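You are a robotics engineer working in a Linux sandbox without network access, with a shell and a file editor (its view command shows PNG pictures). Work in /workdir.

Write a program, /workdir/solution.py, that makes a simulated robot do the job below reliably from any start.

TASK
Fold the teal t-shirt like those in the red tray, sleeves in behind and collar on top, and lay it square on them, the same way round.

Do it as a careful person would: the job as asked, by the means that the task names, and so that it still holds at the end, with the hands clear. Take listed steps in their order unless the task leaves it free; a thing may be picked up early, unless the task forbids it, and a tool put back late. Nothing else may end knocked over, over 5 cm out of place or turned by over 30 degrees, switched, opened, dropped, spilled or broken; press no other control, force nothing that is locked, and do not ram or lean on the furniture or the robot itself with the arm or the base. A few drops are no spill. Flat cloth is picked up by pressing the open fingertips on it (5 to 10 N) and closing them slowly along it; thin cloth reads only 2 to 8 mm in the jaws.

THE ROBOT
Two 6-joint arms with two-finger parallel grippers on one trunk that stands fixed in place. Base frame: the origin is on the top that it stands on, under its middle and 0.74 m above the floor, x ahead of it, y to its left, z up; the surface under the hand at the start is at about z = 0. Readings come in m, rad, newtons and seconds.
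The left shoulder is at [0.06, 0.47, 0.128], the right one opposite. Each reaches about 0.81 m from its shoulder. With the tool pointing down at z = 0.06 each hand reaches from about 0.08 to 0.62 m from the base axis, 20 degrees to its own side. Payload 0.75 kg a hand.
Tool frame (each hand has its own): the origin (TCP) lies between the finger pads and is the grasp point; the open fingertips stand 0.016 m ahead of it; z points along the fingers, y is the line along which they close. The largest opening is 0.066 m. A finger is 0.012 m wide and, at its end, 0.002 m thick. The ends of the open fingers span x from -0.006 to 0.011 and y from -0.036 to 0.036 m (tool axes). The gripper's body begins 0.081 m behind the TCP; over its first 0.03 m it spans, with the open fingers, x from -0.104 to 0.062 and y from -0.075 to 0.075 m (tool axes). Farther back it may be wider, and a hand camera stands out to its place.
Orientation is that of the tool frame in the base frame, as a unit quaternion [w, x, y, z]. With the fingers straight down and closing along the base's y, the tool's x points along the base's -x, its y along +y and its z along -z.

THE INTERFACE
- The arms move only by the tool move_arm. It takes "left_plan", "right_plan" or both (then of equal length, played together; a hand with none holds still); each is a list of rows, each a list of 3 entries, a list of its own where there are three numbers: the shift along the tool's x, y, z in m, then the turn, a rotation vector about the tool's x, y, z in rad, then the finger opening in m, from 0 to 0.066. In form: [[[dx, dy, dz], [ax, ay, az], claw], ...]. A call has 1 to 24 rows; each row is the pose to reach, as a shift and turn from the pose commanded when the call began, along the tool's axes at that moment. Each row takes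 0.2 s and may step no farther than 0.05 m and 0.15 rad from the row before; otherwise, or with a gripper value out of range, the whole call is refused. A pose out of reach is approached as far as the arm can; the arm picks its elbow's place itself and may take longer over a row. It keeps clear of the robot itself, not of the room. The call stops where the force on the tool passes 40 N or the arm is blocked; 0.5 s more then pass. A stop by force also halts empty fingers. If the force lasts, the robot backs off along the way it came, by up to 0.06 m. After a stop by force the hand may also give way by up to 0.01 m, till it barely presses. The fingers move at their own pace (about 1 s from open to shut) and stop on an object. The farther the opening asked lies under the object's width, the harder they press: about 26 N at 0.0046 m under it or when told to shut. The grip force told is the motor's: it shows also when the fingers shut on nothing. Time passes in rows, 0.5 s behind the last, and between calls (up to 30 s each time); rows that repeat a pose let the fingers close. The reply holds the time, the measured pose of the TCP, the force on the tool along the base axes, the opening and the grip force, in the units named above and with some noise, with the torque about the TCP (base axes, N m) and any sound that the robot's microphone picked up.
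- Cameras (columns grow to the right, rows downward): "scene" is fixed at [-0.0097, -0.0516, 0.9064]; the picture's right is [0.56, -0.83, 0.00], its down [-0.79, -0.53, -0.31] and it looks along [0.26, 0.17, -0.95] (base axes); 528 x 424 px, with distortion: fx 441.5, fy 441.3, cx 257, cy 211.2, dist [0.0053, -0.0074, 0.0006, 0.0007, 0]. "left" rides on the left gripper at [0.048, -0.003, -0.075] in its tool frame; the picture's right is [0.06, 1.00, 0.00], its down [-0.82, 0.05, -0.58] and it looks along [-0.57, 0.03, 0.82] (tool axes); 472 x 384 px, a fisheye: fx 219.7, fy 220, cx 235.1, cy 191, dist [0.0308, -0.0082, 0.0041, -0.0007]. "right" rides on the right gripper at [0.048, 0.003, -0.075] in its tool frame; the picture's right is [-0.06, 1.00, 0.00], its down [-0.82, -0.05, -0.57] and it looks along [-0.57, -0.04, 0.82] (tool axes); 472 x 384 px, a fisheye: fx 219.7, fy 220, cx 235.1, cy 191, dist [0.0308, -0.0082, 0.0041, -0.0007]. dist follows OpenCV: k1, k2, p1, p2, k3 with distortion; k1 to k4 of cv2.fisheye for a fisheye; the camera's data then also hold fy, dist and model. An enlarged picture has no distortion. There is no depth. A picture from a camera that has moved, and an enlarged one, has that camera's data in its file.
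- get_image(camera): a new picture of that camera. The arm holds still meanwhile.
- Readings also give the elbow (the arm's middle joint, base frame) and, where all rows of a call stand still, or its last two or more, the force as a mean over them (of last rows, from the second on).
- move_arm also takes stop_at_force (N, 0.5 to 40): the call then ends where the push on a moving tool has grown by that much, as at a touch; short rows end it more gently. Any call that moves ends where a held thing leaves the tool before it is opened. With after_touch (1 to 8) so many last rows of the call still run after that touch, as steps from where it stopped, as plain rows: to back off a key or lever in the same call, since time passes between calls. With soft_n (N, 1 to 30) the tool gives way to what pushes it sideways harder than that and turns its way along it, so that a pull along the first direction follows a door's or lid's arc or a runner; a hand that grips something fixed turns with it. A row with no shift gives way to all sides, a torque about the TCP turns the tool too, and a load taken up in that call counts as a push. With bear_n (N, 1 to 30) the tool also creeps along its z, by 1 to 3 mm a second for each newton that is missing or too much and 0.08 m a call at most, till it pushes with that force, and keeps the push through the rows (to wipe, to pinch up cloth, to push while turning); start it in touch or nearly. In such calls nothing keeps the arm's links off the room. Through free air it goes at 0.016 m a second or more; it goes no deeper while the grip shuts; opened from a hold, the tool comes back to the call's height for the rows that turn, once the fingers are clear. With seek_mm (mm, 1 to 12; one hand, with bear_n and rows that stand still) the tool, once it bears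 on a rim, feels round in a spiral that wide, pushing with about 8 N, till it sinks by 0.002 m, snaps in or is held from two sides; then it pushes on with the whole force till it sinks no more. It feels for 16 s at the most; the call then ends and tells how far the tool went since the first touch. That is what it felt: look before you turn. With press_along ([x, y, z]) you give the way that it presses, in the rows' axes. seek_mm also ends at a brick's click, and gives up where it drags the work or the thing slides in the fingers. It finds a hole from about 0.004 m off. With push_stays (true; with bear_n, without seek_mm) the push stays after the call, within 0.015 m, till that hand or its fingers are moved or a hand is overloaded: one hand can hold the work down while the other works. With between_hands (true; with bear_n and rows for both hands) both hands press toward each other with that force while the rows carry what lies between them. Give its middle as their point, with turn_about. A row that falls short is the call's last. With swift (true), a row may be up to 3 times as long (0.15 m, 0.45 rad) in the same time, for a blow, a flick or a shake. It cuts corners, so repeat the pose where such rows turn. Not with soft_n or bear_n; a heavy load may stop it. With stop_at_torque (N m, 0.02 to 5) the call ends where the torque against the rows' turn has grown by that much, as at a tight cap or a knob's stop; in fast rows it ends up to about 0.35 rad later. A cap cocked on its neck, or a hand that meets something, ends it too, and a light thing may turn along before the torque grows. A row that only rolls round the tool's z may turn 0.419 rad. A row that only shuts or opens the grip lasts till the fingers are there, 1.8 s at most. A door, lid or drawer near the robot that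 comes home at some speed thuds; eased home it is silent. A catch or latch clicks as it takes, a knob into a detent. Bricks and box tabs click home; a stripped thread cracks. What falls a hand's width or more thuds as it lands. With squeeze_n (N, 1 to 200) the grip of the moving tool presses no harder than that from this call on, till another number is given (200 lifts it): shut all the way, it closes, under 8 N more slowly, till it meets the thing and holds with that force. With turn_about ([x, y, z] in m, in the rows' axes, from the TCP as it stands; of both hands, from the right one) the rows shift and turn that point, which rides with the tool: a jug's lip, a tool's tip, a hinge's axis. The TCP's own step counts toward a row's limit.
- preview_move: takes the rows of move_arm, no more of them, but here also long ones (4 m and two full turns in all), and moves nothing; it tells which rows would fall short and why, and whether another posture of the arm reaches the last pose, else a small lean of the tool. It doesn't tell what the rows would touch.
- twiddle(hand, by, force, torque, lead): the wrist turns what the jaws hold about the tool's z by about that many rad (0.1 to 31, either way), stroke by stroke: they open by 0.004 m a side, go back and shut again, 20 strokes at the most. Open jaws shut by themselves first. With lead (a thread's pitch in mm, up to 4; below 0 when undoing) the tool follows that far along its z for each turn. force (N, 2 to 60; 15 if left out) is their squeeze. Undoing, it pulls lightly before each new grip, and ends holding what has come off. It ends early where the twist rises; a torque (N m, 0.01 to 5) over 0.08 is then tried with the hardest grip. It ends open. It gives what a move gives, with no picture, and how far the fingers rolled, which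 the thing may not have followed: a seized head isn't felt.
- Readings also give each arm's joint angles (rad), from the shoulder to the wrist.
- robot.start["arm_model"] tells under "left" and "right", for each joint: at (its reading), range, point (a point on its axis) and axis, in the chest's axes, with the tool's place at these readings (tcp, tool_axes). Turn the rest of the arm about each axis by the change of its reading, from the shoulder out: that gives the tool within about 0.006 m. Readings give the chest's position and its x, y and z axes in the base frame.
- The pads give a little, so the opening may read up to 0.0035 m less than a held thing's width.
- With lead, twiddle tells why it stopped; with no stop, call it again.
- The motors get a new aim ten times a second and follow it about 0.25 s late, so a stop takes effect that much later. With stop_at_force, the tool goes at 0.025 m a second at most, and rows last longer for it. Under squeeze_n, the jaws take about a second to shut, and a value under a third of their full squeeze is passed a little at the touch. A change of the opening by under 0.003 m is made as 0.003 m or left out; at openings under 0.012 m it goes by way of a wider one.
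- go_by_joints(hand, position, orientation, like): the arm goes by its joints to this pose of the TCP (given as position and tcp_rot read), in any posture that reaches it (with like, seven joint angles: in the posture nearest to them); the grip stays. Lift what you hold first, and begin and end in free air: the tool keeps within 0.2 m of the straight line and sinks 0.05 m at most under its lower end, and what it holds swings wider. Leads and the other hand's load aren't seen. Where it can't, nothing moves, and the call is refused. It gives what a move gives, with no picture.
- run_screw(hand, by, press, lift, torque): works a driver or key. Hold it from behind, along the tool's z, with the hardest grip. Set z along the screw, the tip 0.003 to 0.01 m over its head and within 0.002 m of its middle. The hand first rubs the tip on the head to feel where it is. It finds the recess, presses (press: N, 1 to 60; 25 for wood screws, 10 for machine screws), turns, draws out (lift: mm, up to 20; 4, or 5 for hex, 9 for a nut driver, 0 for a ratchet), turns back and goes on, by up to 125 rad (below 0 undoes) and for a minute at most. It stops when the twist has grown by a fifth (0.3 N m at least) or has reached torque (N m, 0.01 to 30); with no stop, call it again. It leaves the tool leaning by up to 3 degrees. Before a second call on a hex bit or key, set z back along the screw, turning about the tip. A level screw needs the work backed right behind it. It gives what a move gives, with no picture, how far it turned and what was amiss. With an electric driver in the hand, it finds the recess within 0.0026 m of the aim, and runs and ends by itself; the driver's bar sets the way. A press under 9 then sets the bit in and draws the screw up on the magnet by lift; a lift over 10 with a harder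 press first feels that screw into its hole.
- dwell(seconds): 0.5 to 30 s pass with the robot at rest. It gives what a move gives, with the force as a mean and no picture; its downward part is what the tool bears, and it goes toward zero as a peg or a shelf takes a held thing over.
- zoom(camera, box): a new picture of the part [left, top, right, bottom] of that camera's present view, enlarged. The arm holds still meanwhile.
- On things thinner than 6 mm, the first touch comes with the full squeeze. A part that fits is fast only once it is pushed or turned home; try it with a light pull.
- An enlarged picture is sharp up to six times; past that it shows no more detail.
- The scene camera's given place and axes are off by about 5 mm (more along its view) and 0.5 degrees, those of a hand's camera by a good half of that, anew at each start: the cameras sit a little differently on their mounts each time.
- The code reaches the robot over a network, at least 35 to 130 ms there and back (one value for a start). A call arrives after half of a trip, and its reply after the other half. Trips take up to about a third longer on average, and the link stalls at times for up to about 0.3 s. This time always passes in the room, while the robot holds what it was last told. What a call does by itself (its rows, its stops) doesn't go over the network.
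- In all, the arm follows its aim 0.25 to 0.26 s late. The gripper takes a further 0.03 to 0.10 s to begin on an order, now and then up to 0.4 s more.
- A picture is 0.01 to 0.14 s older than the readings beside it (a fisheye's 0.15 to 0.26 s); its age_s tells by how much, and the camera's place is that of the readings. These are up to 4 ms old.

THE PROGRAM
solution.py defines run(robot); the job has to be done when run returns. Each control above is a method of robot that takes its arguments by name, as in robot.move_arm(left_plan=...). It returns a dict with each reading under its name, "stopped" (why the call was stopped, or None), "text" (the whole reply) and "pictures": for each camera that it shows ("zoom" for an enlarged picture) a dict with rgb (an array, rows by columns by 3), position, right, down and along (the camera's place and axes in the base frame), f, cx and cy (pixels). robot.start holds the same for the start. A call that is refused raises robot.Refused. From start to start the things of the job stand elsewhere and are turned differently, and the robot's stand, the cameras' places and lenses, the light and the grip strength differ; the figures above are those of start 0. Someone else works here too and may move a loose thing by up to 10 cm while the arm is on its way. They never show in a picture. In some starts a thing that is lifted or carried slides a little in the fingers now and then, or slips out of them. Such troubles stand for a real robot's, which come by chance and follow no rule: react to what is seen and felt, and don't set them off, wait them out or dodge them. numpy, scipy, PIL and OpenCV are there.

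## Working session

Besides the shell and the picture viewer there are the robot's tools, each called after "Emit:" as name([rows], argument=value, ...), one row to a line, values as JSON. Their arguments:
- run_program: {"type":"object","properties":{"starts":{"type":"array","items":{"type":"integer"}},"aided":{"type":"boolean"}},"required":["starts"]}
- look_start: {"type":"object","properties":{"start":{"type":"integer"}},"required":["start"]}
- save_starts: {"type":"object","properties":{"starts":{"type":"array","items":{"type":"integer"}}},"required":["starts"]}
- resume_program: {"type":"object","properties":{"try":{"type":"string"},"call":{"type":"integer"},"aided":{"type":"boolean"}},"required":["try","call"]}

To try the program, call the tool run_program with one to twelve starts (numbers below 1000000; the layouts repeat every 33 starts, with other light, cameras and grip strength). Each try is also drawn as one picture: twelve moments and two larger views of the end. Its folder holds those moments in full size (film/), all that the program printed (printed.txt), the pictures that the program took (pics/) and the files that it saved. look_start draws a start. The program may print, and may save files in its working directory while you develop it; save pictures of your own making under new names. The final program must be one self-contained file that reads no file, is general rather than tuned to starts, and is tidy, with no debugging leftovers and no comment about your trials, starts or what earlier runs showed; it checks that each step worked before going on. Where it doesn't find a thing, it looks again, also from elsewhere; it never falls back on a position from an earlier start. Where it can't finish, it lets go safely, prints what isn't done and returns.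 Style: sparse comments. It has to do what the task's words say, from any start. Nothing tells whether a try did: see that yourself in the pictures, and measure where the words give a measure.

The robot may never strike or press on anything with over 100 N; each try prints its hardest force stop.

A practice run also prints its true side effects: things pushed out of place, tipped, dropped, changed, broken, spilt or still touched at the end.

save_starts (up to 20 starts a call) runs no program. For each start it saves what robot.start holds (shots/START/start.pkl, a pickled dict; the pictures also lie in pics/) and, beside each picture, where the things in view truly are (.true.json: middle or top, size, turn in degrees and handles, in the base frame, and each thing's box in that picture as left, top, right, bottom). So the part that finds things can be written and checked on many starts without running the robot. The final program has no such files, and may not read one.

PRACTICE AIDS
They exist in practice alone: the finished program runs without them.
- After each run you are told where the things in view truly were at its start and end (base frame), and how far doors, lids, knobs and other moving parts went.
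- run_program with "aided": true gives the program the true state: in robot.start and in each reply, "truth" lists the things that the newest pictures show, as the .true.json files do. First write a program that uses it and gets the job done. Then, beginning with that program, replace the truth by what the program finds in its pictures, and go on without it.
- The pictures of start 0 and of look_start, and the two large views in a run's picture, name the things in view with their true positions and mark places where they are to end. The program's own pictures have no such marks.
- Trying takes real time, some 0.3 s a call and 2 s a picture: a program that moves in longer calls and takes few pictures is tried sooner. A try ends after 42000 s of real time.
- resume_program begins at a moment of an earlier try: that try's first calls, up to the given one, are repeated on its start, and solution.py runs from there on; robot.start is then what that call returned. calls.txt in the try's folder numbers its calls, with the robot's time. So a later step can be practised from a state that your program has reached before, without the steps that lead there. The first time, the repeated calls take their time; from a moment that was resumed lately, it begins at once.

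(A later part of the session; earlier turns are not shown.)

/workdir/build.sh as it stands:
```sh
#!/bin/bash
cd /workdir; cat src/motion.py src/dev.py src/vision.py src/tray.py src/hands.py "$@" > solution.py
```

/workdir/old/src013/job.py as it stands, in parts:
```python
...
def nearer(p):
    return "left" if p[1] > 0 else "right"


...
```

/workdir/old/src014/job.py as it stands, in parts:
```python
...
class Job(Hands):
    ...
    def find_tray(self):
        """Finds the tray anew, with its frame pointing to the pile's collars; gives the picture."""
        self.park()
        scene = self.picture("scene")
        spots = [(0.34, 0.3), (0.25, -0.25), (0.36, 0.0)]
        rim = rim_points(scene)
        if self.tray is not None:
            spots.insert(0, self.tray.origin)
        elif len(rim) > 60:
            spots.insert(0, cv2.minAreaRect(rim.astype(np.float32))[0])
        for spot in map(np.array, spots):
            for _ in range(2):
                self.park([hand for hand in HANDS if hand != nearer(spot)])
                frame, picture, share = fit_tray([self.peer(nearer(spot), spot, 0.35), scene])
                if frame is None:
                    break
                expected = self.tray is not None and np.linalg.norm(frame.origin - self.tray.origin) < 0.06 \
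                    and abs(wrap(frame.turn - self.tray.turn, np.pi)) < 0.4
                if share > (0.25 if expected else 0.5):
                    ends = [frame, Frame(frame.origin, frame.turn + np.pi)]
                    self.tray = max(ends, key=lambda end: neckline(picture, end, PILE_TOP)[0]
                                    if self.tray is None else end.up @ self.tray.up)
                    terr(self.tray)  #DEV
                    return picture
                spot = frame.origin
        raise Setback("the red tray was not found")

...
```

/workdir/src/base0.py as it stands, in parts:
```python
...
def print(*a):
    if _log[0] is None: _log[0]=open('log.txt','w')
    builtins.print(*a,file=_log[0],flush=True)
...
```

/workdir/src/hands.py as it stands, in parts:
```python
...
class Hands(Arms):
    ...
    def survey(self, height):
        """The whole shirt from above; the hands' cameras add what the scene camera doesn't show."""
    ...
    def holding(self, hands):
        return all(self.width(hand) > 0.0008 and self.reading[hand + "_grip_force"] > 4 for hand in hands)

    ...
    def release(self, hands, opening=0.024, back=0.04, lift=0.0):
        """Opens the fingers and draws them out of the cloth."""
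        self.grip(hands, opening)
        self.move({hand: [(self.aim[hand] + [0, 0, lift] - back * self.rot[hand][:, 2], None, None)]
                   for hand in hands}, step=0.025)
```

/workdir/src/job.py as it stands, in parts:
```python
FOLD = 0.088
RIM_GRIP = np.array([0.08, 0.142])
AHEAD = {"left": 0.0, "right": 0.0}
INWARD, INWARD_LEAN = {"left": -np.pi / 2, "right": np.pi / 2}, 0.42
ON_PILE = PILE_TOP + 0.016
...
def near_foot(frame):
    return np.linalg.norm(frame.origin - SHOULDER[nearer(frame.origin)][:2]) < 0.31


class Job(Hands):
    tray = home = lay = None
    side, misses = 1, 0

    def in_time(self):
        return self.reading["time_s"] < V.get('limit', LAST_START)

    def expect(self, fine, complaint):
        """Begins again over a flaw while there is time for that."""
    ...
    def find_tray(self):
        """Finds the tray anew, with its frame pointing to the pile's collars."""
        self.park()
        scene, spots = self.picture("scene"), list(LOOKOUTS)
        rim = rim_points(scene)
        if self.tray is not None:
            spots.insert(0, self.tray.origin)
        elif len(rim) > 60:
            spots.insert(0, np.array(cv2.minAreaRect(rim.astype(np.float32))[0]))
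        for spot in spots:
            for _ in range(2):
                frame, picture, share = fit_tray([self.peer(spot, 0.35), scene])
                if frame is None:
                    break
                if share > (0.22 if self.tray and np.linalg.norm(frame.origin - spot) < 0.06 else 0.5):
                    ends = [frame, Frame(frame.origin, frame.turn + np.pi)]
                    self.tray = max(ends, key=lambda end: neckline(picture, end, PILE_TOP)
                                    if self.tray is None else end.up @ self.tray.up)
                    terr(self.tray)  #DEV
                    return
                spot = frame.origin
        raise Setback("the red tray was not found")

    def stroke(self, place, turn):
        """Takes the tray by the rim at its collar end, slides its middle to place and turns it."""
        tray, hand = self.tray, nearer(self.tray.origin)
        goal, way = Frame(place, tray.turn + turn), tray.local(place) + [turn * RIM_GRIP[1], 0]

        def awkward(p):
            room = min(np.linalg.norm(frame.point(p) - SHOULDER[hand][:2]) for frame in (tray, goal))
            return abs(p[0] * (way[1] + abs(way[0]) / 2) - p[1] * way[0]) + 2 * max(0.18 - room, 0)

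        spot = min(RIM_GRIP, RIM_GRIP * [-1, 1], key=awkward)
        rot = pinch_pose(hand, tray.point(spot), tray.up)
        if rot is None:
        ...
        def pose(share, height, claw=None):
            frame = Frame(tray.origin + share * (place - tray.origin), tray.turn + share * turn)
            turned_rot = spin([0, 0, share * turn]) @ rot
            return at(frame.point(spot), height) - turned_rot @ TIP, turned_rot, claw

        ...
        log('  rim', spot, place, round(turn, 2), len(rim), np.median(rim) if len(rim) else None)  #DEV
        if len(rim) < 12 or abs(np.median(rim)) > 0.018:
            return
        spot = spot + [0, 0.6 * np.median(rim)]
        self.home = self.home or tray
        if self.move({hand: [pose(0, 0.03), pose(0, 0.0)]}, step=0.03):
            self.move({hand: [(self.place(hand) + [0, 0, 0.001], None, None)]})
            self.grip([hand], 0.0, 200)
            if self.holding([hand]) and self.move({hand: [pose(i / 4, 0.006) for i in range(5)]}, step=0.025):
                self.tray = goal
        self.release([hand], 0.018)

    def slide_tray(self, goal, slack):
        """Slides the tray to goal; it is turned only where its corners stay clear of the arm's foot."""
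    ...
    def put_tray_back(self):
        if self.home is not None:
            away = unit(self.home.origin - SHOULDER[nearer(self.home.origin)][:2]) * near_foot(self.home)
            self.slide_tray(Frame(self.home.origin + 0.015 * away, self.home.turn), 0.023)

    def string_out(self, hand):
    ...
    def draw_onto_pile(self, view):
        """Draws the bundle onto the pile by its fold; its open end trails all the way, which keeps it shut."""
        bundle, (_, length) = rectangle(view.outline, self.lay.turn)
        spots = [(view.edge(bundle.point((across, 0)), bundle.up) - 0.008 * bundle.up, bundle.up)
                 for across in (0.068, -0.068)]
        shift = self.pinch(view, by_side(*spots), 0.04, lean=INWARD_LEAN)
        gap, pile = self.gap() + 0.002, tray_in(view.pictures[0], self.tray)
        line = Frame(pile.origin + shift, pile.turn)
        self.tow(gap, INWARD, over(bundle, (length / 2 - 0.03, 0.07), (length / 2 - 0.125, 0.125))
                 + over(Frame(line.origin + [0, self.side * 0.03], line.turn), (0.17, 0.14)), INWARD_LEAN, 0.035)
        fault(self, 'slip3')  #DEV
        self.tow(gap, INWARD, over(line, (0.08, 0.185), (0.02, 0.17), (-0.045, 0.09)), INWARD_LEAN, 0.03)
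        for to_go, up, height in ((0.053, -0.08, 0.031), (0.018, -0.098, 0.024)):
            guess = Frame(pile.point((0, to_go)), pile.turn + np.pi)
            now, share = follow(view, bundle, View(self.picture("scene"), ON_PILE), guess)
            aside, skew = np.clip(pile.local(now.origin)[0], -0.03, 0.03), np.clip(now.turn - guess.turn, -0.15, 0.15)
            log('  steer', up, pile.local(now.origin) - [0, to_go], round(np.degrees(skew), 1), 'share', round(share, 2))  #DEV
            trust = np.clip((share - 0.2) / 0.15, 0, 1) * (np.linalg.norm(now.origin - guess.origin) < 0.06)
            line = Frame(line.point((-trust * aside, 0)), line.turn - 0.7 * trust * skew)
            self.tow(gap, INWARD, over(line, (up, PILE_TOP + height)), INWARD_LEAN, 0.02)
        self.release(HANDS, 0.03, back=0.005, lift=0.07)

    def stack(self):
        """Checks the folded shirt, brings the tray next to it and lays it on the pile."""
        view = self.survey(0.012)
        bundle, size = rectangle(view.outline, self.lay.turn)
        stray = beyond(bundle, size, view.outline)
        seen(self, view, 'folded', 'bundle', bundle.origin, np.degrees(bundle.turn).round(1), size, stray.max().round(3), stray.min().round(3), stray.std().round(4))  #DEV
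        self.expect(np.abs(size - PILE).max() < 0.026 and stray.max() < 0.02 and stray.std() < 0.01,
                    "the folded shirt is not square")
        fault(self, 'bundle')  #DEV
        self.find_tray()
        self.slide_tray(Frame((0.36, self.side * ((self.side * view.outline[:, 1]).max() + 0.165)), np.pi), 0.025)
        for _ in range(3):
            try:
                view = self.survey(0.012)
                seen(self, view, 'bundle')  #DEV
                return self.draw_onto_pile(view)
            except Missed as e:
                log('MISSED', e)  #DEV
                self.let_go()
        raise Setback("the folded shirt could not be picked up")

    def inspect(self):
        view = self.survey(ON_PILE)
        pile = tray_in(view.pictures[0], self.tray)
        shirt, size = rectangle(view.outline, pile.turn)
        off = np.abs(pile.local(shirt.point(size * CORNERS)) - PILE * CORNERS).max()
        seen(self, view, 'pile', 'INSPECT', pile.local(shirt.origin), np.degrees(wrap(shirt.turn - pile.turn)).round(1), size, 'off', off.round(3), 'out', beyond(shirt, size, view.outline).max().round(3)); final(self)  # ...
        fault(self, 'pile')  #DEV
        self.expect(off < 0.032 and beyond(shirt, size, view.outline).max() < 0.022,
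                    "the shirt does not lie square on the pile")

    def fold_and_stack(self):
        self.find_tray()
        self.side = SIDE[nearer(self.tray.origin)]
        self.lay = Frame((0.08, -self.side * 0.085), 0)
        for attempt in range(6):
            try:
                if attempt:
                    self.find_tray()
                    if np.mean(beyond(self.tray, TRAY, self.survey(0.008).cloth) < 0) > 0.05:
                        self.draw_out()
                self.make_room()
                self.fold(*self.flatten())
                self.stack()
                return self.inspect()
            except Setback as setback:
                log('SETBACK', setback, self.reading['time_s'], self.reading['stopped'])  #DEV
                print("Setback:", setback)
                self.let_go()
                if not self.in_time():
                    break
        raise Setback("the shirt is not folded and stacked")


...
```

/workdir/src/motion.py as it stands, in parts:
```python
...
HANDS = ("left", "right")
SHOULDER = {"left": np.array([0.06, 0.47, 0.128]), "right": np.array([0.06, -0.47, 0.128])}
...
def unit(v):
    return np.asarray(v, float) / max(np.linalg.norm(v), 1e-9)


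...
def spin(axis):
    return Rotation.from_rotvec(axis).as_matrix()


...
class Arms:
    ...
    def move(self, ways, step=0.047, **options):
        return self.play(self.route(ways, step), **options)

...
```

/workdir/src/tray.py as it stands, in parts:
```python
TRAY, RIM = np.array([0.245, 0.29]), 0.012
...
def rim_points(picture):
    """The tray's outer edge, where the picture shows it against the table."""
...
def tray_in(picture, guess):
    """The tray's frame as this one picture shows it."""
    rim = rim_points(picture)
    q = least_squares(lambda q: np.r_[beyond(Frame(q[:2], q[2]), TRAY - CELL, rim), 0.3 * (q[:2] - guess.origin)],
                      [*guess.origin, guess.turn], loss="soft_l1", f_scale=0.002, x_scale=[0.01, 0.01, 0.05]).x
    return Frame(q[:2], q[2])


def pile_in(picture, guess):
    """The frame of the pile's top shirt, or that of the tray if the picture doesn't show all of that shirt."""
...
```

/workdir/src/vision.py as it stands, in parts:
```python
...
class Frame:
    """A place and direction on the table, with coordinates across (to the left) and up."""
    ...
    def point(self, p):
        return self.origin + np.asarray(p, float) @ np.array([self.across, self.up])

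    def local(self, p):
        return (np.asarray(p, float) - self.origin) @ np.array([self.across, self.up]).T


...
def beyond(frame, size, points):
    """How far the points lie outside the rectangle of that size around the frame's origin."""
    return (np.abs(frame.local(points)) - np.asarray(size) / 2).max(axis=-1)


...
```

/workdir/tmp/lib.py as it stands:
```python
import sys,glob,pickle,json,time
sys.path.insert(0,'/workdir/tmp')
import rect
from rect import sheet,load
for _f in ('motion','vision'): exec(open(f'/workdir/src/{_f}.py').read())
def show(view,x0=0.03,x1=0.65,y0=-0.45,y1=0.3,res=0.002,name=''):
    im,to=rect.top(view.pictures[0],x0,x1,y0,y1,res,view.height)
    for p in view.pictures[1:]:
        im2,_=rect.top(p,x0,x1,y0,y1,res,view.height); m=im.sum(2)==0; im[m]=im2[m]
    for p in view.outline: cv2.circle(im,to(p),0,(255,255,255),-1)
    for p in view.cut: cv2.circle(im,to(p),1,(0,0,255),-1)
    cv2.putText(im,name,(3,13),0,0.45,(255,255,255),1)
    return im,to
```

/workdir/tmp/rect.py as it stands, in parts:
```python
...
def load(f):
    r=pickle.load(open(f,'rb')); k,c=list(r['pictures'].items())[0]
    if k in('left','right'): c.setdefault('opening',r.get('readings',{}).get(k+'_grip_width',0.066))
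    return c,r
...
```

```bash
cd /workdir && python3 - <<'EOF'
p='src/job.py'; s=open(p).read()
def rep(a,b):
    global s
    assert s.count(a)==1,(a,s.count(a)); s=s.replace(a,b)
rep('''RIM_GRIP = np.array([0.08, 0.142])
''','''RIM_GRIP, FOOT = np.array([0.08, 0.142]), 0.132
''')
rep('''class Job(Hands):''','''def cleared(frame, margin=0.0):
    """The tray's frame, shifted as far as is needed to clear the nearer arm's foot."""
    foot = SHOULDER[nearer(frame.origin)][:2]
    gap = frame.point(np.clip(frame.local(foot), -TRAY / 2, TRAY / 2)) - foot
    return Frame(frame.origin + unit(gap) * max(FOOT + margin - np.linalg.norm(gap), 0), frame.turn)


class Job(Hands):''')
rep('''if share > (0.22 if''','''if share > (0.25 if''')
rep('''        goal, way = Frame(place, tray.turn + turn), tray''','''        goal, way = cleared(Frame(place, tray.turn + turn)), tray''')
rep('''            turned_rot = spin([0, 0, share * turn]) @ rot
''','''            frame = cleared(frame, 0.03 * np.sin(np.pi * share)) if share else frame
            turned_rot = spin([0, 0, share * turn]) @ rot
''')
rep('''            if self.holding([hand]) and self.move({hand: [pose(i / 4, 0.006) for i in range(5)]}, step=0.025):
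''','''            care = {"stop_at_force": 20} if near_foot(tray) or near_foot(goal) else {}
            if self.holding([hand]) and self.move({hand: [pose(i / 6, 0.006) for i in range(7)]}, 0.025, **care):
''')
rep('''            away = unit(self.home.origin - SHOULDER[nearer(self.home.origin)][:2]) * near_foot(self.home)
            self.slide_tray(Frame(self.home.origin + 0.015 * away, self.home.turn), 0.023)
''','''            self.slide_tray(self.home, 0.029 if near_foot(self.home) else 0.023)
''')
rep('''        gap, pile = self.gap() + 0.002, tray_in(view.pictures[0], self.tray)
''','''        gap, pile = self.gap() + 0.002, pile_in(view.pictures[0], self.tray)
''')
rep('''((0.053, -0.08, 0.031), (0.018, -0.098, 0.024))''','''((0.053, -0.085, 0.031), (0.013, -0.104, 0.024))''')
rep('''        self.release(HANDS, 0.03, back=0.005, lift=0.07)
''','''        self.release(HANDS, 0.03, back=0.005, lift=0.07)
        return pile
''')
rep('''lays it on the pile."""
        view = self.survey(0.012)''','''lays it on the pile, whose frame it gives."""
        view = self.survey(0.012)''')
rep('''    def inspect(self):
        view = self.survey(ON_PILE)
        pile = tray_in(view.pictures[0], self.tray)
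''','''    def inspect(self, pile):
        view = self.survey(ON_PILE)
''')
rep('''                self.stack()
                return self.inspect()
''','''                return self.inspect(self.stack())
''')
open(p,'w').write(s)
EOF
cat > tmp/t_start.py <<'EOF'
exec(open('/workdir/tmp/lib.py').read()); log=lambda *a:None
exec(open('/workdir/src/tray.py').read())
for d in sorted(glob.glob('/workdir/shots/*'),key=lambda d:int(d.split('/')[-1])):
    s=pickle.load(open(d+'/start.pkl','rb')); c=dict(s['pictures']['scene'])
    T=json.load(open(glob.glob(d+'/pics/*scene.true.json')[0])); T=T if isinstance(T,list) else T.get('things',T)
    tr=([t for t in T if 'tray' in t['name']]+[None])[0]; rim=rim_points(c)
    if tr is None: print(d[-3:],'none',len(rim)); continue
    fr=Frame(tr['centre'][:2],np.radians(tr['yaw']+90)); foot=SHOULDER['left' if fr.origin[1]>0 else 'right'][:2]
    gap=np.linalg.norm(fr.point(np.clip(fr.local(foot),-TRAY/2,TRAY/2))-foot)
    print(d[-3:],tr['centre'][:2],tr['yaw'],'gap',gap.round(3),len(rim),np.abs(beyond(fr,TRAY,rim)).max().round(3) if len(rim) else None,[t['name'] for t in T][3:])
EOF
python3 tmp/t_start.py; cat tmp/fake.py | head -80
```

```text
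s/0 [0.16, -0.234] -98.0 gap 0.125 304 0.01 ['red linen tray']
s/1 [0.333, 0.276] 93.0 gap 0.145 235 0.026 ['red linen tray']
s/2 [0.316, 0.333] 80.0 gap 0.131 217 0.04 ['red linen tray']
s/3 [0.354, 0.288] 107.0 gap 0.161 134 0.045 ['red linen tray']
s/4 [0.393, 0.218] 93.0 gap 0.228 314 0.009 ['red linen tray']
s/5 [0.362, 0.263] 96.0 gap 0.176 274 0.007 ['red linen tray']
s/6 [0.367, 0.327] 104.0 gap 0.149 323 0.022 ['red linen tray']
s/7 [0.186, -0.215] -78.0 gap 0.105 190 0.025 ['red linen tray']
s/8 [0.413, 0.307] 92.0 gap 0.209 195 0.01 ['red linen tray']
s/9 [0.358, 0.31] 93.0 gap 0.154 122 0.033 ['red linen tray']
/10 [0.418, 0.265] 84.0 gap 0.237 168 0.014 ['red linen tray']
/11 [0.338, 0.266] 85.0 gap 0.16 187 0.017 ['red linen tray']
/12 [0.411, 0.231] 94.0 gap 0.235 205 0.023 ['red linen tray']
/13 [0.424, 0.279] 75.0 gap 0.256 132 0.039 ['red linen tray']
/14 [0.384, 0.352] 83.0 gap 0.191 183 0.044 ['red linen tray']
/15 [0.182, -0.217] -79.0 gap 0.105 471 0.007 ['red linen tray']
/16 [0.394, 0.199] 87.0 gap 0.241 307 0.01 ['red linen tray']
/17 [0.321, 0.3] 86.0 gap 0.13 220 0.006 ['red linen tray']
/18 [0.341, 0.333] 85.0 gap 0.147 208 0.04 ['red linen tray']
/19 [0.367, 0.286] 100.0 gap 0.168 204 0.036 ['red linen tray']
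/20 [0.418, 0.297] 115.0 gap 0.214 155 0.01 ['red linen tray']
/21 [0.355, 0.318] 96.0 gap 0.145 175 0.004 ['red linen tray']
/22 [0.36, 0.235] 100.0 gap 0.195 248 0.031 ['red linen tray']
/23 [0.341, 0.392] 109.0 gap 0.104 80 0.009 ['red linen tray']
/24 [0.356, 0.231] 68.0 gap 0.219 228 0.03 ['red linen tray']
/25 [0.416, 0.248] 85.0 gap 0.239 203 0.035 ['red linen tray']
/26 [0.312, 0.328] 118.0 gap 0.122 383 0.012 ['red linen tray']
/27 [0.28, 0.251] 94.0 gap 0.126 509 0.02 ['red linen tray']
/28 [0.426, 0.372] 66.0 gap 0.229 172 0.009 ['red linen tray']
/29 [0.378, 0.358] 97.0 gap 0.159 179 0.006 ['red linen tray']
/30 [0.355, 0.325] 119.0 gap 0.153 160 0.028 ['red linen tray']
/31 [0.411, 0.331] 102.0 gap 0.19 275 0.012 ['red linen tray']
/32 [0.317, 0.286] 74.0 gap 0.153 229 0.038 ['red linen tray']
# kinematic stand-in: checks code paths and row limits only
import sys,pickle,json,numpy as np,os,cv2,time
from scipy.spatial.transform import Rotation as Rot
class Refused(Exception): pass
PAT=np.array([[0,0],[0.158,0],[0.159,0.255],[0.204,0.252],[0.245,0.336],[0.128,0.397],[0.06,0.424],[0.05,0.436],[0.025,0.427],[0,0.425]]); PAT=np.r_[PAT,PAT[::-1]*[-1,1]]
_g=np.stack(np.meshgrid(np.arange(-.25,.25,.0015),np.arange(0,.44,.0015)),-1).reshape(-1,2)
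MAT=_g[[cv2.pointPolygonTest(PAT.astype(np.float32),tuple(map(float,p)),False)>=0 for p in _g]]
def rays(c):
    h,w=c['rgb'].shape[:2]; u,v=np.meshgrid(np.arange(w),np.arange(h)); x=(u-c['cx'])/c['f']; y=(v-c['cy'])/c['f']
    if c.get('model')=='fisheye':
        r=np.hypot(x,y)+1e-9; t=r/(1+0.025*r*r); return np.stack([np.sin(t)*x/r,np.sin(t)*y/r,np.cos(t)],-1)
    return np.stack([x,y,1+0*x],-1)
class Fake:
    Refused=Refused
    def __init__(s,n):
        s.start=pickle.load(open(f'/workdir/shots/{n}/start.pkl','rb')); T=s.start['truth']=json.load(open(f'/workdir/shots/{n}/pics/000_scene.true.json'))['things']; s.r=dict(s.start)
        if len(T)<4: T+=[dict(T[1],name='red tray')]
        s.pile=[t for t in T if 'yellow' in t['name']][0]; a,b=np.array(T[0]['own_corners'])[2:,:2]; d=(b-a)/np.linalg.norm(b-a); n_=np.array([-d[1],d[0]])
        m=_g-[0,.22]; m=m[abs(m[:,0])/.125+abs(m[:,1])/.11<1]; s.P=(a+b)/2+m[:,:1]*d+m[:,1:]*n_; s.z=0.004; s.held={}; s.top=0; s.cam={}; s.sun=None; s.flipped=a[1]<b[1]
        for h in('left','right'):
            c=s.start['pictures'][h]; R=s.R(h); s.cam[h]=(R.inv().apply(c['position']-s.r[h+'_position']),R.inv().apply([c['right'],c['down'],c['along']]))
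        s.short=[]
    def R(s,h): q=s.r[h+'_tcp_rot']; return Rot.from_quat(list(q[1:])+[q[0]])
    def tip(s,h): return np.array(s.r[h+'_position'])+s.R(h).apply([0,0,.016])
    def move_arm(s,left_plan=None,right_plan=None,**kw):
        r=dict(s.r); k=3 if kw.get('swift') else 1; let={}
        for h,pl in (('left',left_plan),('right',right_plan)):
            if pl is None: continue
            assert 1<=len(pl)<=24
            R=s.R(h); p0=np.zeros(3); R0=Rot.identity(); P0=np.array(r[h+'_position'])
            for d,a,g in pl:
                assert np.linalg.norm(np.array(d)-p0)<=0.05*k,(d,p0); assert (R0.inv()*Rot.from_rotvec(a)).magnitude()<=0.15*k; assert 0<=g<=0.066
                p0=np.array(d); R0=Rot.from_rotvec(a); p=P0+R.apply(p0)
                w=p-0.2*(R*R0).apply([0,0,1])-[0.06,0.47*(1 if h=='left' else -1),0.128]
                if not 0.14<np.linalg.norm(w)<0.595: s.short.append((h,np.round(p,2).tolist()))
                X=(R*R0).apply([0,1,0]); off=(np.arctan2(X[1],X[0])-np.pi/2-np.arctan2(w[1],w[0])+np.pi)%(2*np.pi)-np.pi; s.roll=max(getattr(s,'roll',(0,)),(round(abs(off),2),h,np.round(p,2).tolist(),round(r['time_s'])))
                F=(R*R0).apply([0,0,1]); fl=np.hypot(w[0],w[1]); fa=np.linalg.norm(w); ri=np.arctan2(w[2],fl)+np.arccos(min(1,(.306**2+fa**2-.09)/(2*.306*fa))); el=.306*np.r_[w[:2]/fl*np.cos(ri),np.sin(ri)]; be=np.arccos(min(1,(w-el)@F/np.linalg.norm(w-el)))
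                if be<getattr(s,'bend',(9,))[0]: s.bend=(round(be,2),h,np.round(p,2).tolist(),round(r['time_s']))
                if h in s.held: s.top=max(s.top,p[2])
            r[h+'_position']=list(p); q=(R*R0).as_quat(); r[h+'_tcp_rot']=[q[3],*q[:3]]; r[h+'_grip_width']=max(g,0.004); r[h+'_grip_force']=15*(g==0); n=len(pl)
            s.r=r
            if g==0 and h not in s.held: s.held[h]=(s.tip(h)[:2],s.R(h)); s.top=0
            if g>0.01 and h in s.held: let[h]=s.held.pop(h)
        if let: s.lay(let)
        r['time_s']+=n*0.2+0.6+(2 if 'squeeze_n' in kw else 0); s.r=r; return r
    def lay(s,let):
        a=np.mean([p for p,_ in let.values()],0); b=np.mean([s.tip(h)[:2] for h in let],0); h0=list(let)[0]
        t=np.radians(s.pile['yaw']); A=np.array([[np.cos(t),np.sin(t)],[-np.sin(t),np.cos(t)]]); c=np.array(s.pile['centre'][:2])
        if len(let)==1 and abs((abs((a-c)@A.T)-[.1225,.145]).max())<.012:
            w=(s.R(h0)*let[h0][1].inv()).as_rotvec()[2]; M=np.array([[np.cos(w),np.sin(w)],[-np.sin(w),np.cos(w)]])
            if s.z>.05: s.P=b+(s.P-a)@M
            for t in s.start['truth'][1:]: t['centre']=[*map(float,b+(np.array(t['centre'][:2])-a)@M),0]; t['yaw']+=np.degrees(w)
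        elif len(let)==1:
            d=(b-a)/np.linalg.norm(b-a); t=(s.P-(a+b)/2)@d; w=(s.P-a)@[d[1],-d[0]]; s.P=s.P-2*(np.minimum(t,0)*((abs(w)<.13)|(a[0]>.3)))[:,None]*d
        elif len(let)==2 and s.tip(h0)[2]>0.055:
            m=_g[(abs(_g[:,0])<.095)&(_g[:,1]<.23)]-[0.004,.11]; s.P=c+m@A; s.z=0.06
        elif len(let)==2 and s.top>0.28:
            v=s.tip('left')[:2]-s.tip('right')[:2]; v/=np.linalg.norm(v); u=np.array([v[1],-v[0]]); m=MAT.copy(); sun=None
            if s.top<0.45:
                m[:,1]=-abs(m[:,1]-.3)+.01; m[:,0]*=(.8 if abs(u[1])>.8 else 1); sun=None; s.flipped=s.flipped and abs(u[1])<.8
            elif abs(u[1])>.8: u=-u*np.sign(u[1]*c[1]); s.flipped=False; m=m[m[:,1]<.25]
            else: u=u*np.sign(.33-b[0]); m[:,1]-=0.008; sun=np.array([0,.29]) if s.flipped else None
            s.P=b+m[:,:1]*v+m[:,1:]*u; s.sun=None if sun is None else b+sun[1]*u
        elif np.linalg.norm(b-a)>0.02:
            d=(b-a)/np.linalg.norm(b-a)
            if d[0]<-.8: s.P=s.P-.12*d; a=a-.12*d
            t=(s.P-(a+b)/2)@d; s.P=s.P-2*np.minimum(t,0)[:,None]*d
    def render(s,c):
        D=rays(c)@np.array([c['right'],c['down'],c['along']]); im=np.zeros(D.shape,np.uint8); im[:]=(190,150,110)
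        hit=lambda z:(c['position']+D*((z-c['position'][2])/np.minimum(D[...,2],-1e-3))[...,None])[...,:2]
        t=np.radians(s.pile['yaw']); A=np.array([[np.cos(t),np.sin(t)],[-np.sin(t),np.cos(t)]])
        for z,w,l,col in((.012,.245,.29,(160,80,75)),(.044,.189,.229,(220,190,70))):
            im[(abs((hit(z)-s.pile['centre'][:2])@A.T)<[w/2,l/2]).all(-1)]=col
        q=(hit(.044)-s.pile['centre'][:2])@A.T; im[(abs(np.hypot(q[...,0],q[...,1]-.102)-.057)<.003)&(q[...,1]<.1)]=(180,150,50)
        P=s.P+([.12,0] if len(s.held)==2 and s.tip('left')[0]>.45 and s.tip('left')[2]>.15 else 0); M=np.zeros((600,800),np.uint8); I=np.clip(np.round((P+[.2,.8])/.002).astype(int),0,[599,799]); M[I[:,0],I[:,1]]=1; M=cv2.morphologyEx(M,cv2.MORPH_CLOSE,np.ones((3,3)))
        I=np.clip(np.round((hit(s.z)+[.2,.8])/.002),0,[599,799]).astype(int); im[M[I[...,0],I[...,1]]>0]=(80,160,160)
        if s.sun is not None: im[np.linalg.norm(hit(s.z)-s.sun,axis=-1)<0.015]=(230,220,120)
        return dict(c,rgb=im)
    def get_image(s,camera):
        c=dict(s.start['pictures'][camera]); c.pop('masks',None)
```

```bash
cd /workdir && echo "TABLE={}" > exp/e16.py && sed -i "s/V.get('limit', LAST_START)/V.get('limit', 620)/" src/job.py && ./build.sh src/job.py exp/common3.py exp/e16.py && time python3 tmp/fake.py 0 7 15 23 2 26 27 2>&1 | tail -20 | cut -c1-250; for n in 7 23; do grep -E '  rim|  tray|SETB|GAVE|INSPECT' /tmp/fk/$n/log.txt | cut -c1-110; done
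```

```text
0 ok 410 short: [] 0 roll (np.float64(2.71), 'right', [0.18, 0.18, 0.38], 141) bend (np.float64(0.31), 'left', [0.18, 0.17, 0.04], 281)
7 ok 442 short: [] 0 roll (np.float64(2.69), 'right', [0.18, 0.17, 0.38], 147) bend (np.float64(0.32), 'left', [0.17, 0.17, 0.04], 287)
15 ok 435 short: [] 0 roll (np.float64(2.7), 'right', [0.18, 0.18, 0.38], 146) bend (np.float64(0.32), 'left', [0.17, 0.17, 0.04], 283)
Not done: the tray could not be slid into place
23 ok 419 short: [] 0 roll (np.float64(1.41), 'left', [0.15, -0.05, 0.12], 68) bend (np.float64(0.33), 'right', [0.17, -0.16, 0.04], 130)
2 ok 208 short: [] 0 roll (np.float64(1.39), 'left', [0.15, -0.03, 0.06], 64) bend (np.float64(0.32), 'right', [0.17, -0.16, 0.04], 131)
26 ok 239 short: [] 0 roll (np.float64(1.4), 'left', [0.15, -0.05, 0.12], 93) bend (np.float64(0.33), 'right', [0.17, -0.16, 0.04], 166)
27 ok 236 short: [] 0 roll (np.float64(1.4), 'left', [0.15, -0.03, 0.06], 86) bend (np.float64(0.32), 'right', [0.17, -0.17, 0.04], 159)
  tray [ 0.191 -0.216] 193.0 [-0.044 -0.082 -0.026  0.035 -0.209 -0.061  0.228 -0.132  0.069 -0.035  0.209  0.
  rim [-0.08   0.142] [ 0.36 -0.26] 0.3 39 -0.0037564361635687715
  tray [ 0.359 -0.259] 30.2 [ 0.019  0.029 -0.051 -0.05  -0.201 -0.161  0.374  0.013  0.124  0.05   0.201 -0.0
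  rim [0.08  0.142] [ 0.36 -0.26] 1.15 35 -0.003004160479605389
  tray [ 0.363 -0.26 ] 96.1 [-0.05  -0.021 -0.026  0.    -0.154 -0.05   0.274 -0.119  0.081 -0.     0.154  0.0
  rim [0.08  0.142] [ 0.36 -0.26] 1.15 40 -0.001031386387659844
  tray [ 0.362 -0.261] 162.0 [-0.07  -0.031 -0.026 -0.061 -0.146 -0.106  0.201 -0.086  0.096  0.061  0.146 -0.
  rim [-0.08   0.142] [ 0.34 -0.35] 0.39 38 0.0009661143011442802
  tray [ 0.34 -0.35] 4.6 [-0.053  0.015 -0.001 -0.057 -0.135 -0.043  0.217 -0.078  0.088  0.057  0.135 -0.021]
  tray [ 0.339 -0.351] 4.6 [-0.078  0.034 -0.009 -0.042 -0.11  -0.001  0.181 -0.049  0.071  0.042  0.11  -0.02
  rim [-0.08   0.142] [ 0.36  -0.177] -0.11 39 7.143072754176027e-05
  tray [ 0.36  -0.176] 178.4 [-0.012  0.005 -0.022  0.017 -0.29  -0.088  0.187  0.036  0.143 -0.017  0.29   0.
LOOK pile 0.043 3 INSPECT [0.001 0.004] 0.1 [0.185 0.228] off 0.005 out 0.002 {'top_z': 0.111, 'lies_open': 0.
  rim [-0.08   0.142] [ 0.36 -0.26] -1.15 38 0.00011135872358540577
  tray [ 0.359 -0.26 ] 112.5 [-0.087  0.016 -0.025 -0.043 -0.092 -0.047  0.237  0.004  0.063  0.043  0.092  0.
  rim [-0.08   0.142] [ 0.36 -0.26] -1.15 36 -0.0003157386529026862
  tray [ 0.361 -0.26 ] 46.6 [-0.129 -0.041 -0.044 -0.058 -0.075 -0.164  0.104 -0.152  0.063  0.058  0.075 -0.0
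  rim [-0.08   0.142] [ 0.36 -0.26] -0.67 29 -0.0008918920242607931
  tray [ 0.36  -0.258] 8.5 [-0.079  0.022 -0.021  0.042 -0.14  -0.025  0.217 -0.071  0.06  -0.042  0.14   0.09
  rim [-0.08   0.142] [ 0.191 -0.216] 0.1 39 -0.0025337718601503856
  tray [ 0.197 -0.186] 14.5 [-0.037 -0.011 -0.004  0.154 -0.271  0.049  0.188 -0.021  0.037 -0.154  0.271  0.4
  rim [-0.08   0.142] [ 0.191 -0.216] -0.04 39 -0.002465954610532922
  tray [ 0.195 -0.188] 12.5 [-0.039 -0.    -0.027  0.126 -0.259  0.042  0.214  0.032  0.043 -0.126  0.259  0.3
  tray [0.338 0.393] 20.0 [-0.103  0.044 -0.046 -0.184  0.05  -0.012 -0.087 -0.276 -0.057  0.185 -0.05   0.002
  tray [0.338 0.394] 20.0 [-0.062  0.029 -0.045 -0.186 -0.021 -0.071  0.021 -0.28  -0.052  0.186  0.021  0.004
  rim [0.08  0.142] [0.36  0.185] -0.43 36 -0.0008377664608050783
  tray [0.36  0.183] 175.4 [-0.136  0.053 -0.08  -0.238  0.172 -0.109 -0.129 -0.154 -0.071  0.238 -0.172  0.12
LOOK pile 0.0433 1 INSPECT [0.002 0.004] -0.0 [0.187 0.228] off 0.005 out 0.001 {'top_z': 0.111, 'lies_open': 
  rim [0.08  0.142] [0.338 0.394] 0.51 42 -0.001294014081434272
  tray [0.37  0.385] 24.5 [-0.151  0.017 -0.096 -0.212  0.082 -0.111 -0.088 -0.289 -0.092  0.212 -0.082  0.022
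  rim [0.08  0.142] [0.338 0.394] -0.11 39 -0.0015772862704105661
  tray [0.369 0.394] 198.5 [-0.027 -0.004 -0.054 -0.223 -0.048 -0.08   0.091 -0.328 -0.052  0.223  0.048  0.02
  rim [0.08  0.142] [0.338 0.394] 0.03 38 0.0001811201758216835
  tray [0.369 0.39 ] 200.5 [-0.036  0.06  -0.053 -0.161 -0.032 -0.018  0.075 -0.22  -0.035  0.161  0.033  0.00
  rim [0.08  0.142] [0.338 0.394] -0.01 37 -0.0011111721207558989
  tray [0.37 0.39] 199.7 [-0.048  0.005 -0.06  -0.214 -0.021 -0.099  0.061 -0.307 -0.058  0.214  0.021  0.022]
  rim [0.08  0.142] [0.338 0.394] 0.01 38 -0.000232942407713696
  tray [0.369 0.39 ] 200.1 [-0.056  0.055 -0.035 -0.169 -0.017 -0.036  0.047 -0.236 -0.048  0.169  0.017  0.00
  rim [0.08  0.142] [0.338 0.394] -0.0 38 -0.0010656098165628125
  tray [0.37  0.391] 199.9 [-0.027  0.048 -0.054 -0.168 -0.045 -0.044  0.076 -0.247 -0.032  0.169  0.046  0.01
  rim [0.08  0.142] [0.338 0.394] 0.0 37 -0.0008837696978362952
  tray [0.369 0.39 ] 200.1 [-0.063  0.052 -0.038 -0.167 -0.011 -0.019  0.032 -0.238 -0.049  0.167  0.011  0.00
  rim [0.08  0.142] [0.338 0.394] -0.0 37 -0.0010767274337432353
  tray [0.37  0.391] 199.9 [-0.058  0.048 -0.046 -0.17  -0.016 -0.074  0.034 -0.248 -0.046  0.17   0.016  0.01
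  rim [0.08  0.142] [0.338 0.394] 0.0 38 -0.001011051318002526
  tray [0.369 0.391] 20.0 [-0.018  0.04  -0.046 -0.18  -0.052 -0.012  0.098 -0.257 -0.035  0.18   0.052  0.013
  rim [0.08  0.142] [0.338 0.394] -0.0 37 -0.0006631667879893333
  tray [0.37  0.389] 20.0 [-0.079  0.006 -0.055 -0.209  0.008 -0.085  0.017 -0.297 -0.069  0.209 -0.008  0.017
  rim [0.08  0.142] [0.338 0.394] 0.0 38 -0.0005947026180689319
  tray [0.369 0.39 ] 200.0 [-0.091  0.035 -0.045 -0.18   0.02  -0.063 -0.014 -0.259 -0.065  0.181 -0.02   0.01
  rim [0.08  0.142] [0.338 0.394] -0.0 37 -0.0009585108148589816
  tray [0.369 0.392] 20.0 [-0.002  0.036 -0.025 -0.184 -0.079 -0.038  0.128 -0.272 -0.029  0.184  0.079  0.015
  rim [0.08  0.142] [0.338 0.394] 0.0 38 -0.0003158230314677657
  tray [0.37  0.389] 20.0 [-0.061  0.013 -0.035 -0.207 -0.015 -0.086  0.042 -0.298 -0.062  0.207  0.015  0.013
  rim [0.08  0.142] [0.338 0.394] 0.0 37 -0.0005037124270925453
  tray [0.369 0.39 ] 20.0 [-0.061  0.043 -0.043 -0.176 -0.011 -0.046  0.033 -0.251 -0.052  0.176  0.011  0.009
GAVE UP Traceback (most recent call last):
real	1m32.157s
user	1m38.978s
sys	0m10.212s
```

```bash
cd /workdir && python3 - <<'EOF'
p='src/job.py'; s=open(p).read()
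def rep(a,b):
    global s
    assert s.count(a)==1,(a,s.count(a)); s=s.replace(a,b)
rep('''        goal, way = cleared(Frame(place, tray.turn + turn)), tray''','''        goal, way = Frame(place, tray.turn + turn), tray''')
rep('''if share else frame''','''if 0 < share < 1 else frame''')
rep('''            self.slide_tray(self.home, 0.029 if near_foot(self.home) else 0.023)
''','''            away = unit(cleared(self.home).origin - self.home.origin)
            self.slide_tray(Frame(self.home.origin + 0.014 * away, self.home.turn), 0.022)
''')
open(p,'w').write(s)
EOF
./build.sh src/job.py exp/common3.py exp/e16.py && time python3 tmp/fake.py 0 7 23 2 2>&1 | tail -20 | cut -c1-250; for n in 7 23; do grep -E '  rim|  tray|SETB|GAVE|INSPECT' /tmp/fk/$n/log.txt | cut -c1-70 | tail -5; done; mkdir -p old/src022; cp src/* old/src022/
```

```text
0 ok 410 short: [] 0 roll (np.float64(2.71), 'right', [0.18, 0.18, 0.38], 141) bend (np.float64(0.31), 'left', [0.18, 0.17, 0.04], 281)
7 ok 424 short: [] 0 roll (np.float64(2.69), 'right', [0.18, 0.17, 0.38], 147) bend (np.float64(0.32), 'left', [0.17, 0.17, 0.04], 287)
23 ok 206 short: [] 0 roll (np.float64(1.41), 'left', [0.15, -0.05, 0.12], 68) bend (np.float64(0.33), 'right', [0.17, -0.16, 0.04], 130)
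2 ok 208 short: [] 0 roll (np.float64(1.39), 'left', [0.15, -0.03, 0.06], 64) bend (np.float64(0.32), 'right', [0.17, -0.16, 0.04], 131)
  tray [ 0.361 -0.26 ] 46.6 [-0.129 -0.041 -0.044 -0.058 -0.075 -0.164
  rim [-0.08   0.142] [ 0.36 -0.26] -0.67 29 -0.0008918920242607931
  tray [ 0.36  -0.258] 8.5 [-0.079  0.022 -0.021  0.042 -0.14  -0.025 
  rim [-0.08   0.142] [ 0.193 -0.202] 0.1 39 -0.0025337718601503856
  tray [ 0.193 -0.201] 14.5 [-0.033 -0.048 -0.032  0.042 -0.2   -0.018
  rim [0.08  0.142] [0.36  0.185] -0.43 36 -0.0008377664608050783
  tray [0.36  0.183] 175.4 [-0.136  0.053 -0.08  -0.238  0.172 -0.109 
LOOK pile 0.0433 1 INSPECT [0.002 0.004] -0.0 [0.187 0.228] off 0.005 
  rim [0.08  0.142] [0.352 0.392] 0.51 42 -0.001294014081434272
  tray [0.352 0.394] 24.5 [-0.042  0.029 -0.089 -0.171 -0.039 -0.047  
real	0m44.447s
user	0m46.023s
sys	0m5.263s
```

Emit:
run_program(starts=[363,370,378,386,389,390], aided=false)

```text
start 363: the program ran to its end; ended at 752 s after 506 calls; force stops 0; side effects: none; picture: runs/022_start363/film.png
truly, at the start (base frame, m): teal t-shirt middle [0.205, 0.037, 0.032], its own corners (two of the hem, then the upper outer ends) [[0.126, 0.032, 0.001], [0.198, 0.041, 0.001], [0.255, -0.061, 0.001], [0.149, 0.114, 0.001]], the middle of its top edge [0.289, 0.015, 0.005], 21% lying open; folded yellow t-shirt middle [0.162, -0.238, 0.035], turned -97.0 degrees; folded white t-shirt middle [0.161, -0.24, 0.014], turned -99.0 degrees; red linen tray middle [0.16, -0.234, 0.007], turned -98.0 degrees
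truly, at the end (base frame, m): teal t-shirt middle [0.214, -0.219, 0.055], its own corners (two of the hem, then the upper outer ends) [[0.263, -0.2, 0.056], [0.22, -0.267, 0.055], [0.205, -0.305, 0.057], [0.24, -0.219, 0.051]], the middle of its top edge [0.316, -0.257, 0.016], 29% lying open; folded yellow t-shirt middle [0.169, -0.203, 0.035], turned -114.0 degrees; red linen tray middle [0.172, -0.201, 0.007], turned -106.0 degrees; folded white t-shirt middle [0.154, -0.182, 0.014], turned -107.0 degrees

start 370: the program ran to its end; ended at 789 s after 529 calls; force stops 0; side effects: none; picture: runs/022_start370/film.png
truly, at the start (base frame, m): teal t-shirt middle [0.22, 0.065, 0.032], its own corners (two of the hem, then the upper outer ends) [[0.146, 0.093, 0.001], [0.216, 0.071, 0.001], [0.226, -0.045, 0.001], [0.201, 0.158, 0.001]], the middle of its top edge [0.288, 0.011, 0.005], 21% lying open; folded yellow t-shirt middle [0.189, -0.217, 0.035], turned -77.0 degrees; folded white t-shirt middle [0.188, -0.208, 0.014], turned -79.0 degrees; red linen tray middle [0.186, -0.215, 0.007], turned -78.0 degrees
truly, at the end (base frame, m): teal t-shirt middle [0.183, -0.204, 0.06], its own corners (two of the hem, then the upper outer ends) [[0.258, -0.165, 0.059], [0.265, -0.235, 0.054], [0.226, -0.235, 0.053], [0.151, -0.186, 0.058]], the middle of its top edge [0.297, -0.189, 0.048], 28% lying open; folded yellow t-shirt middle [0.186, -0.203, 0.035], turned -81.0 degrees; folded white t-shirt middle [0.186, -0.194, 0.014], turned -83.0 degrees; red linen tray middle [0.193, -0.202, 0.007], turned -80.0 degrees
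Setback: the folded shirt is not square

start 378: the program ran to its end; ended at 468 s after 291 calls; force stops 0; side effects: none; picture: runs/022_start378/film.png
truly, at the start (base frame, m): teal t-shirt middle [0.225, 0.056, 0.032], its own corners (two of the hem, then the upper outer ends) [[0.146, 0.062, 0.001], [0.219, 0.06, 0.001], [0.261, -0.049, 0.001], [0.182, 0.14, 0.001]], the middle of its top edge [0.305, 0.022, 0.005], 21% lying open; folded yellow t-shirt middle [0.185, -0.22, 0.035], turned -78.0 degrees; folded white t-shirt middle [0.184, -0.21, 0.014], turned -80.0 degrees; red linen tray middle [0.182, -0.217, 0.007], turned -79.0 degrees
truly, at the end (base frame, m): teal t-shirt middle [0.179, -0.231, 0.057], its own corners (two of the hem, then the upper outer ends) [[0.233, -0.174, 0.054], [0.25, -0.229, 0.054], [0.196, -0.2, 0.057], [0.147, -0.156, 0.066]], the middle of its top edge [0.284, -0.183, 0.03], 30% lying open; folded yellow t-shirt middle [0.173, -0.234, 0.035], turned -67.0 degrees; red linen tray middle [0.182, -0.199, 0.007], turned -83.0 degrees; folded white t-shirt middle [0.16, -0.183, 0.014], turned -85.0 degrees

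start 386: the program ran to its end; ended at 235 s after 161 calls; force stops 0; side effects: none; picture: runs/022_start386/film.png
truly, at the start (base frame, m): teal t-shirt middle [0.351, 0.033, 0.032], its own corners (two of the hem, then the upper outer ends) [[0.429, 0.014, 0.001], [0.357, 0.027, 0.001], [0.333, 0.142, 0.001], [0.382, -0.057, 0.001]], the middle of its top edge [0.278, 0.079, 0.005], 21% lying open; folded yellow t-shirt middle [0.337, 0.394, 0.035], turned 110.0 degrees; folded white t-shirt middle [0.339, 0.389, 0.014], turned 108.0 degrees; red linen tray middle [0.341, 0.392, 0.007], turned 109.0 degrees
truly, at the end (base frame, m): teal t-shirt middle [0.363, 0.375, 0.057], its own corners (two of the hem, then the upper outer ends) [[0.313, 0.302, 0.054], [0.28, 0.439, 0.06], [0.354, 0.368, 0.051], [0.364, 0.314, 0.062]], the middle of its top edge [0.246, 0.338, 0.045], 32% lying open; red linen tray middle [0.361, 0.373, 0.007], turned 110.0 degrees

start 389: the program ran to its end; ended at 236 s after 171 calls; force stops 0; side effects: none; picture: runs/022_start389/film.png
truly, at the start (base frame, m): teal t-shirt middle [0.283, -0.013, 0.032], its own corners (two of the hem, then the upper outer ends) [[0.361, -0.026, 0.001], [0.289, -0.018, 0.001], [0.256, 0.094, 0.001], [0.32, -0.1, 0.001]], the middle of its top edge [0.206, 0.027, 0.005], 21% lying open; folded yellow t-shirt middle [0.308, 0.33, 0.035], turned 119.0 degrees; folded white t-shirt middle [0.312, 0.331, 0.014], turned 116.0 degrees; red linen tray middle [0.312, 0.328, 0.007], turned 118.0 degrees
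truly, at the end (base frame, m): teal t-shirt middle [0.32, 0.31, 0.058], its own corners (two of the hem, then the upper outer ends) [[0.267, 0.257, 0.054], [0.251, 0.307, 0.054], [0.278, 0.336, 0.054], [0.332, 0.269, 0.059]], the middle of its top edge [0.215, 0.251, 0.047], 31% lying open; folded white t-shirt middle [0.317, 0.307, 0.014], turned 119.0 degrees; red linen tray middle [0.31, 0.302, 0.007], turned 119.0 degrees

start 390: the program ran to its end; ended at 248 s after 174 calls; force stops 0; side effects: none; picture: runs/022_start390/film.png
truly, at the start (base frame, m): teal t-shirt middle [0.32, -0.018, 0.032], its own corners (two of the hem, then the upper outer ends) [[0.395, -0.043, 0.001], [0.325, -0.023, 0.001], [0.311, 0.092, 0.001], [0.342, -0.109, 0.001]], the middle of its top edge [0.25, 0.035, 0.005], 20% lying open; folded yellow t-shirt middle [0.277, 0.254, 0.035], turned 95.0 degrees; folded white t-shirt middle [0.277, 0.248, 0.014], turned 92.0 degrees; red linen tray middle [0.28, 0.251, 0.007], turned 94.0 degrees
truly, at the end (base frame, m): teal t-shirt middle [0.298, 0.257, 0.057], its own corners (two of the hem, then the upper outer ends) [[0.216, 0.195, 0.053], [0.211, 0.278, 0.055], [0.255, 0.283, 0.055], [0.301, 0.244, 0.056]], the middle of its top edge [0.183, 0.269, 0.047], 30% lying open; folded yellow t-shirt middle [0.297, 0.248, 0.035], turned 97.0 degrees; folded white t-shirt middle [0.297, 0.241, 0.014], turned 94.0 degrees; red linen tray middle [0.291, 0.245, 0.007], turned 92.0 degrees
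```

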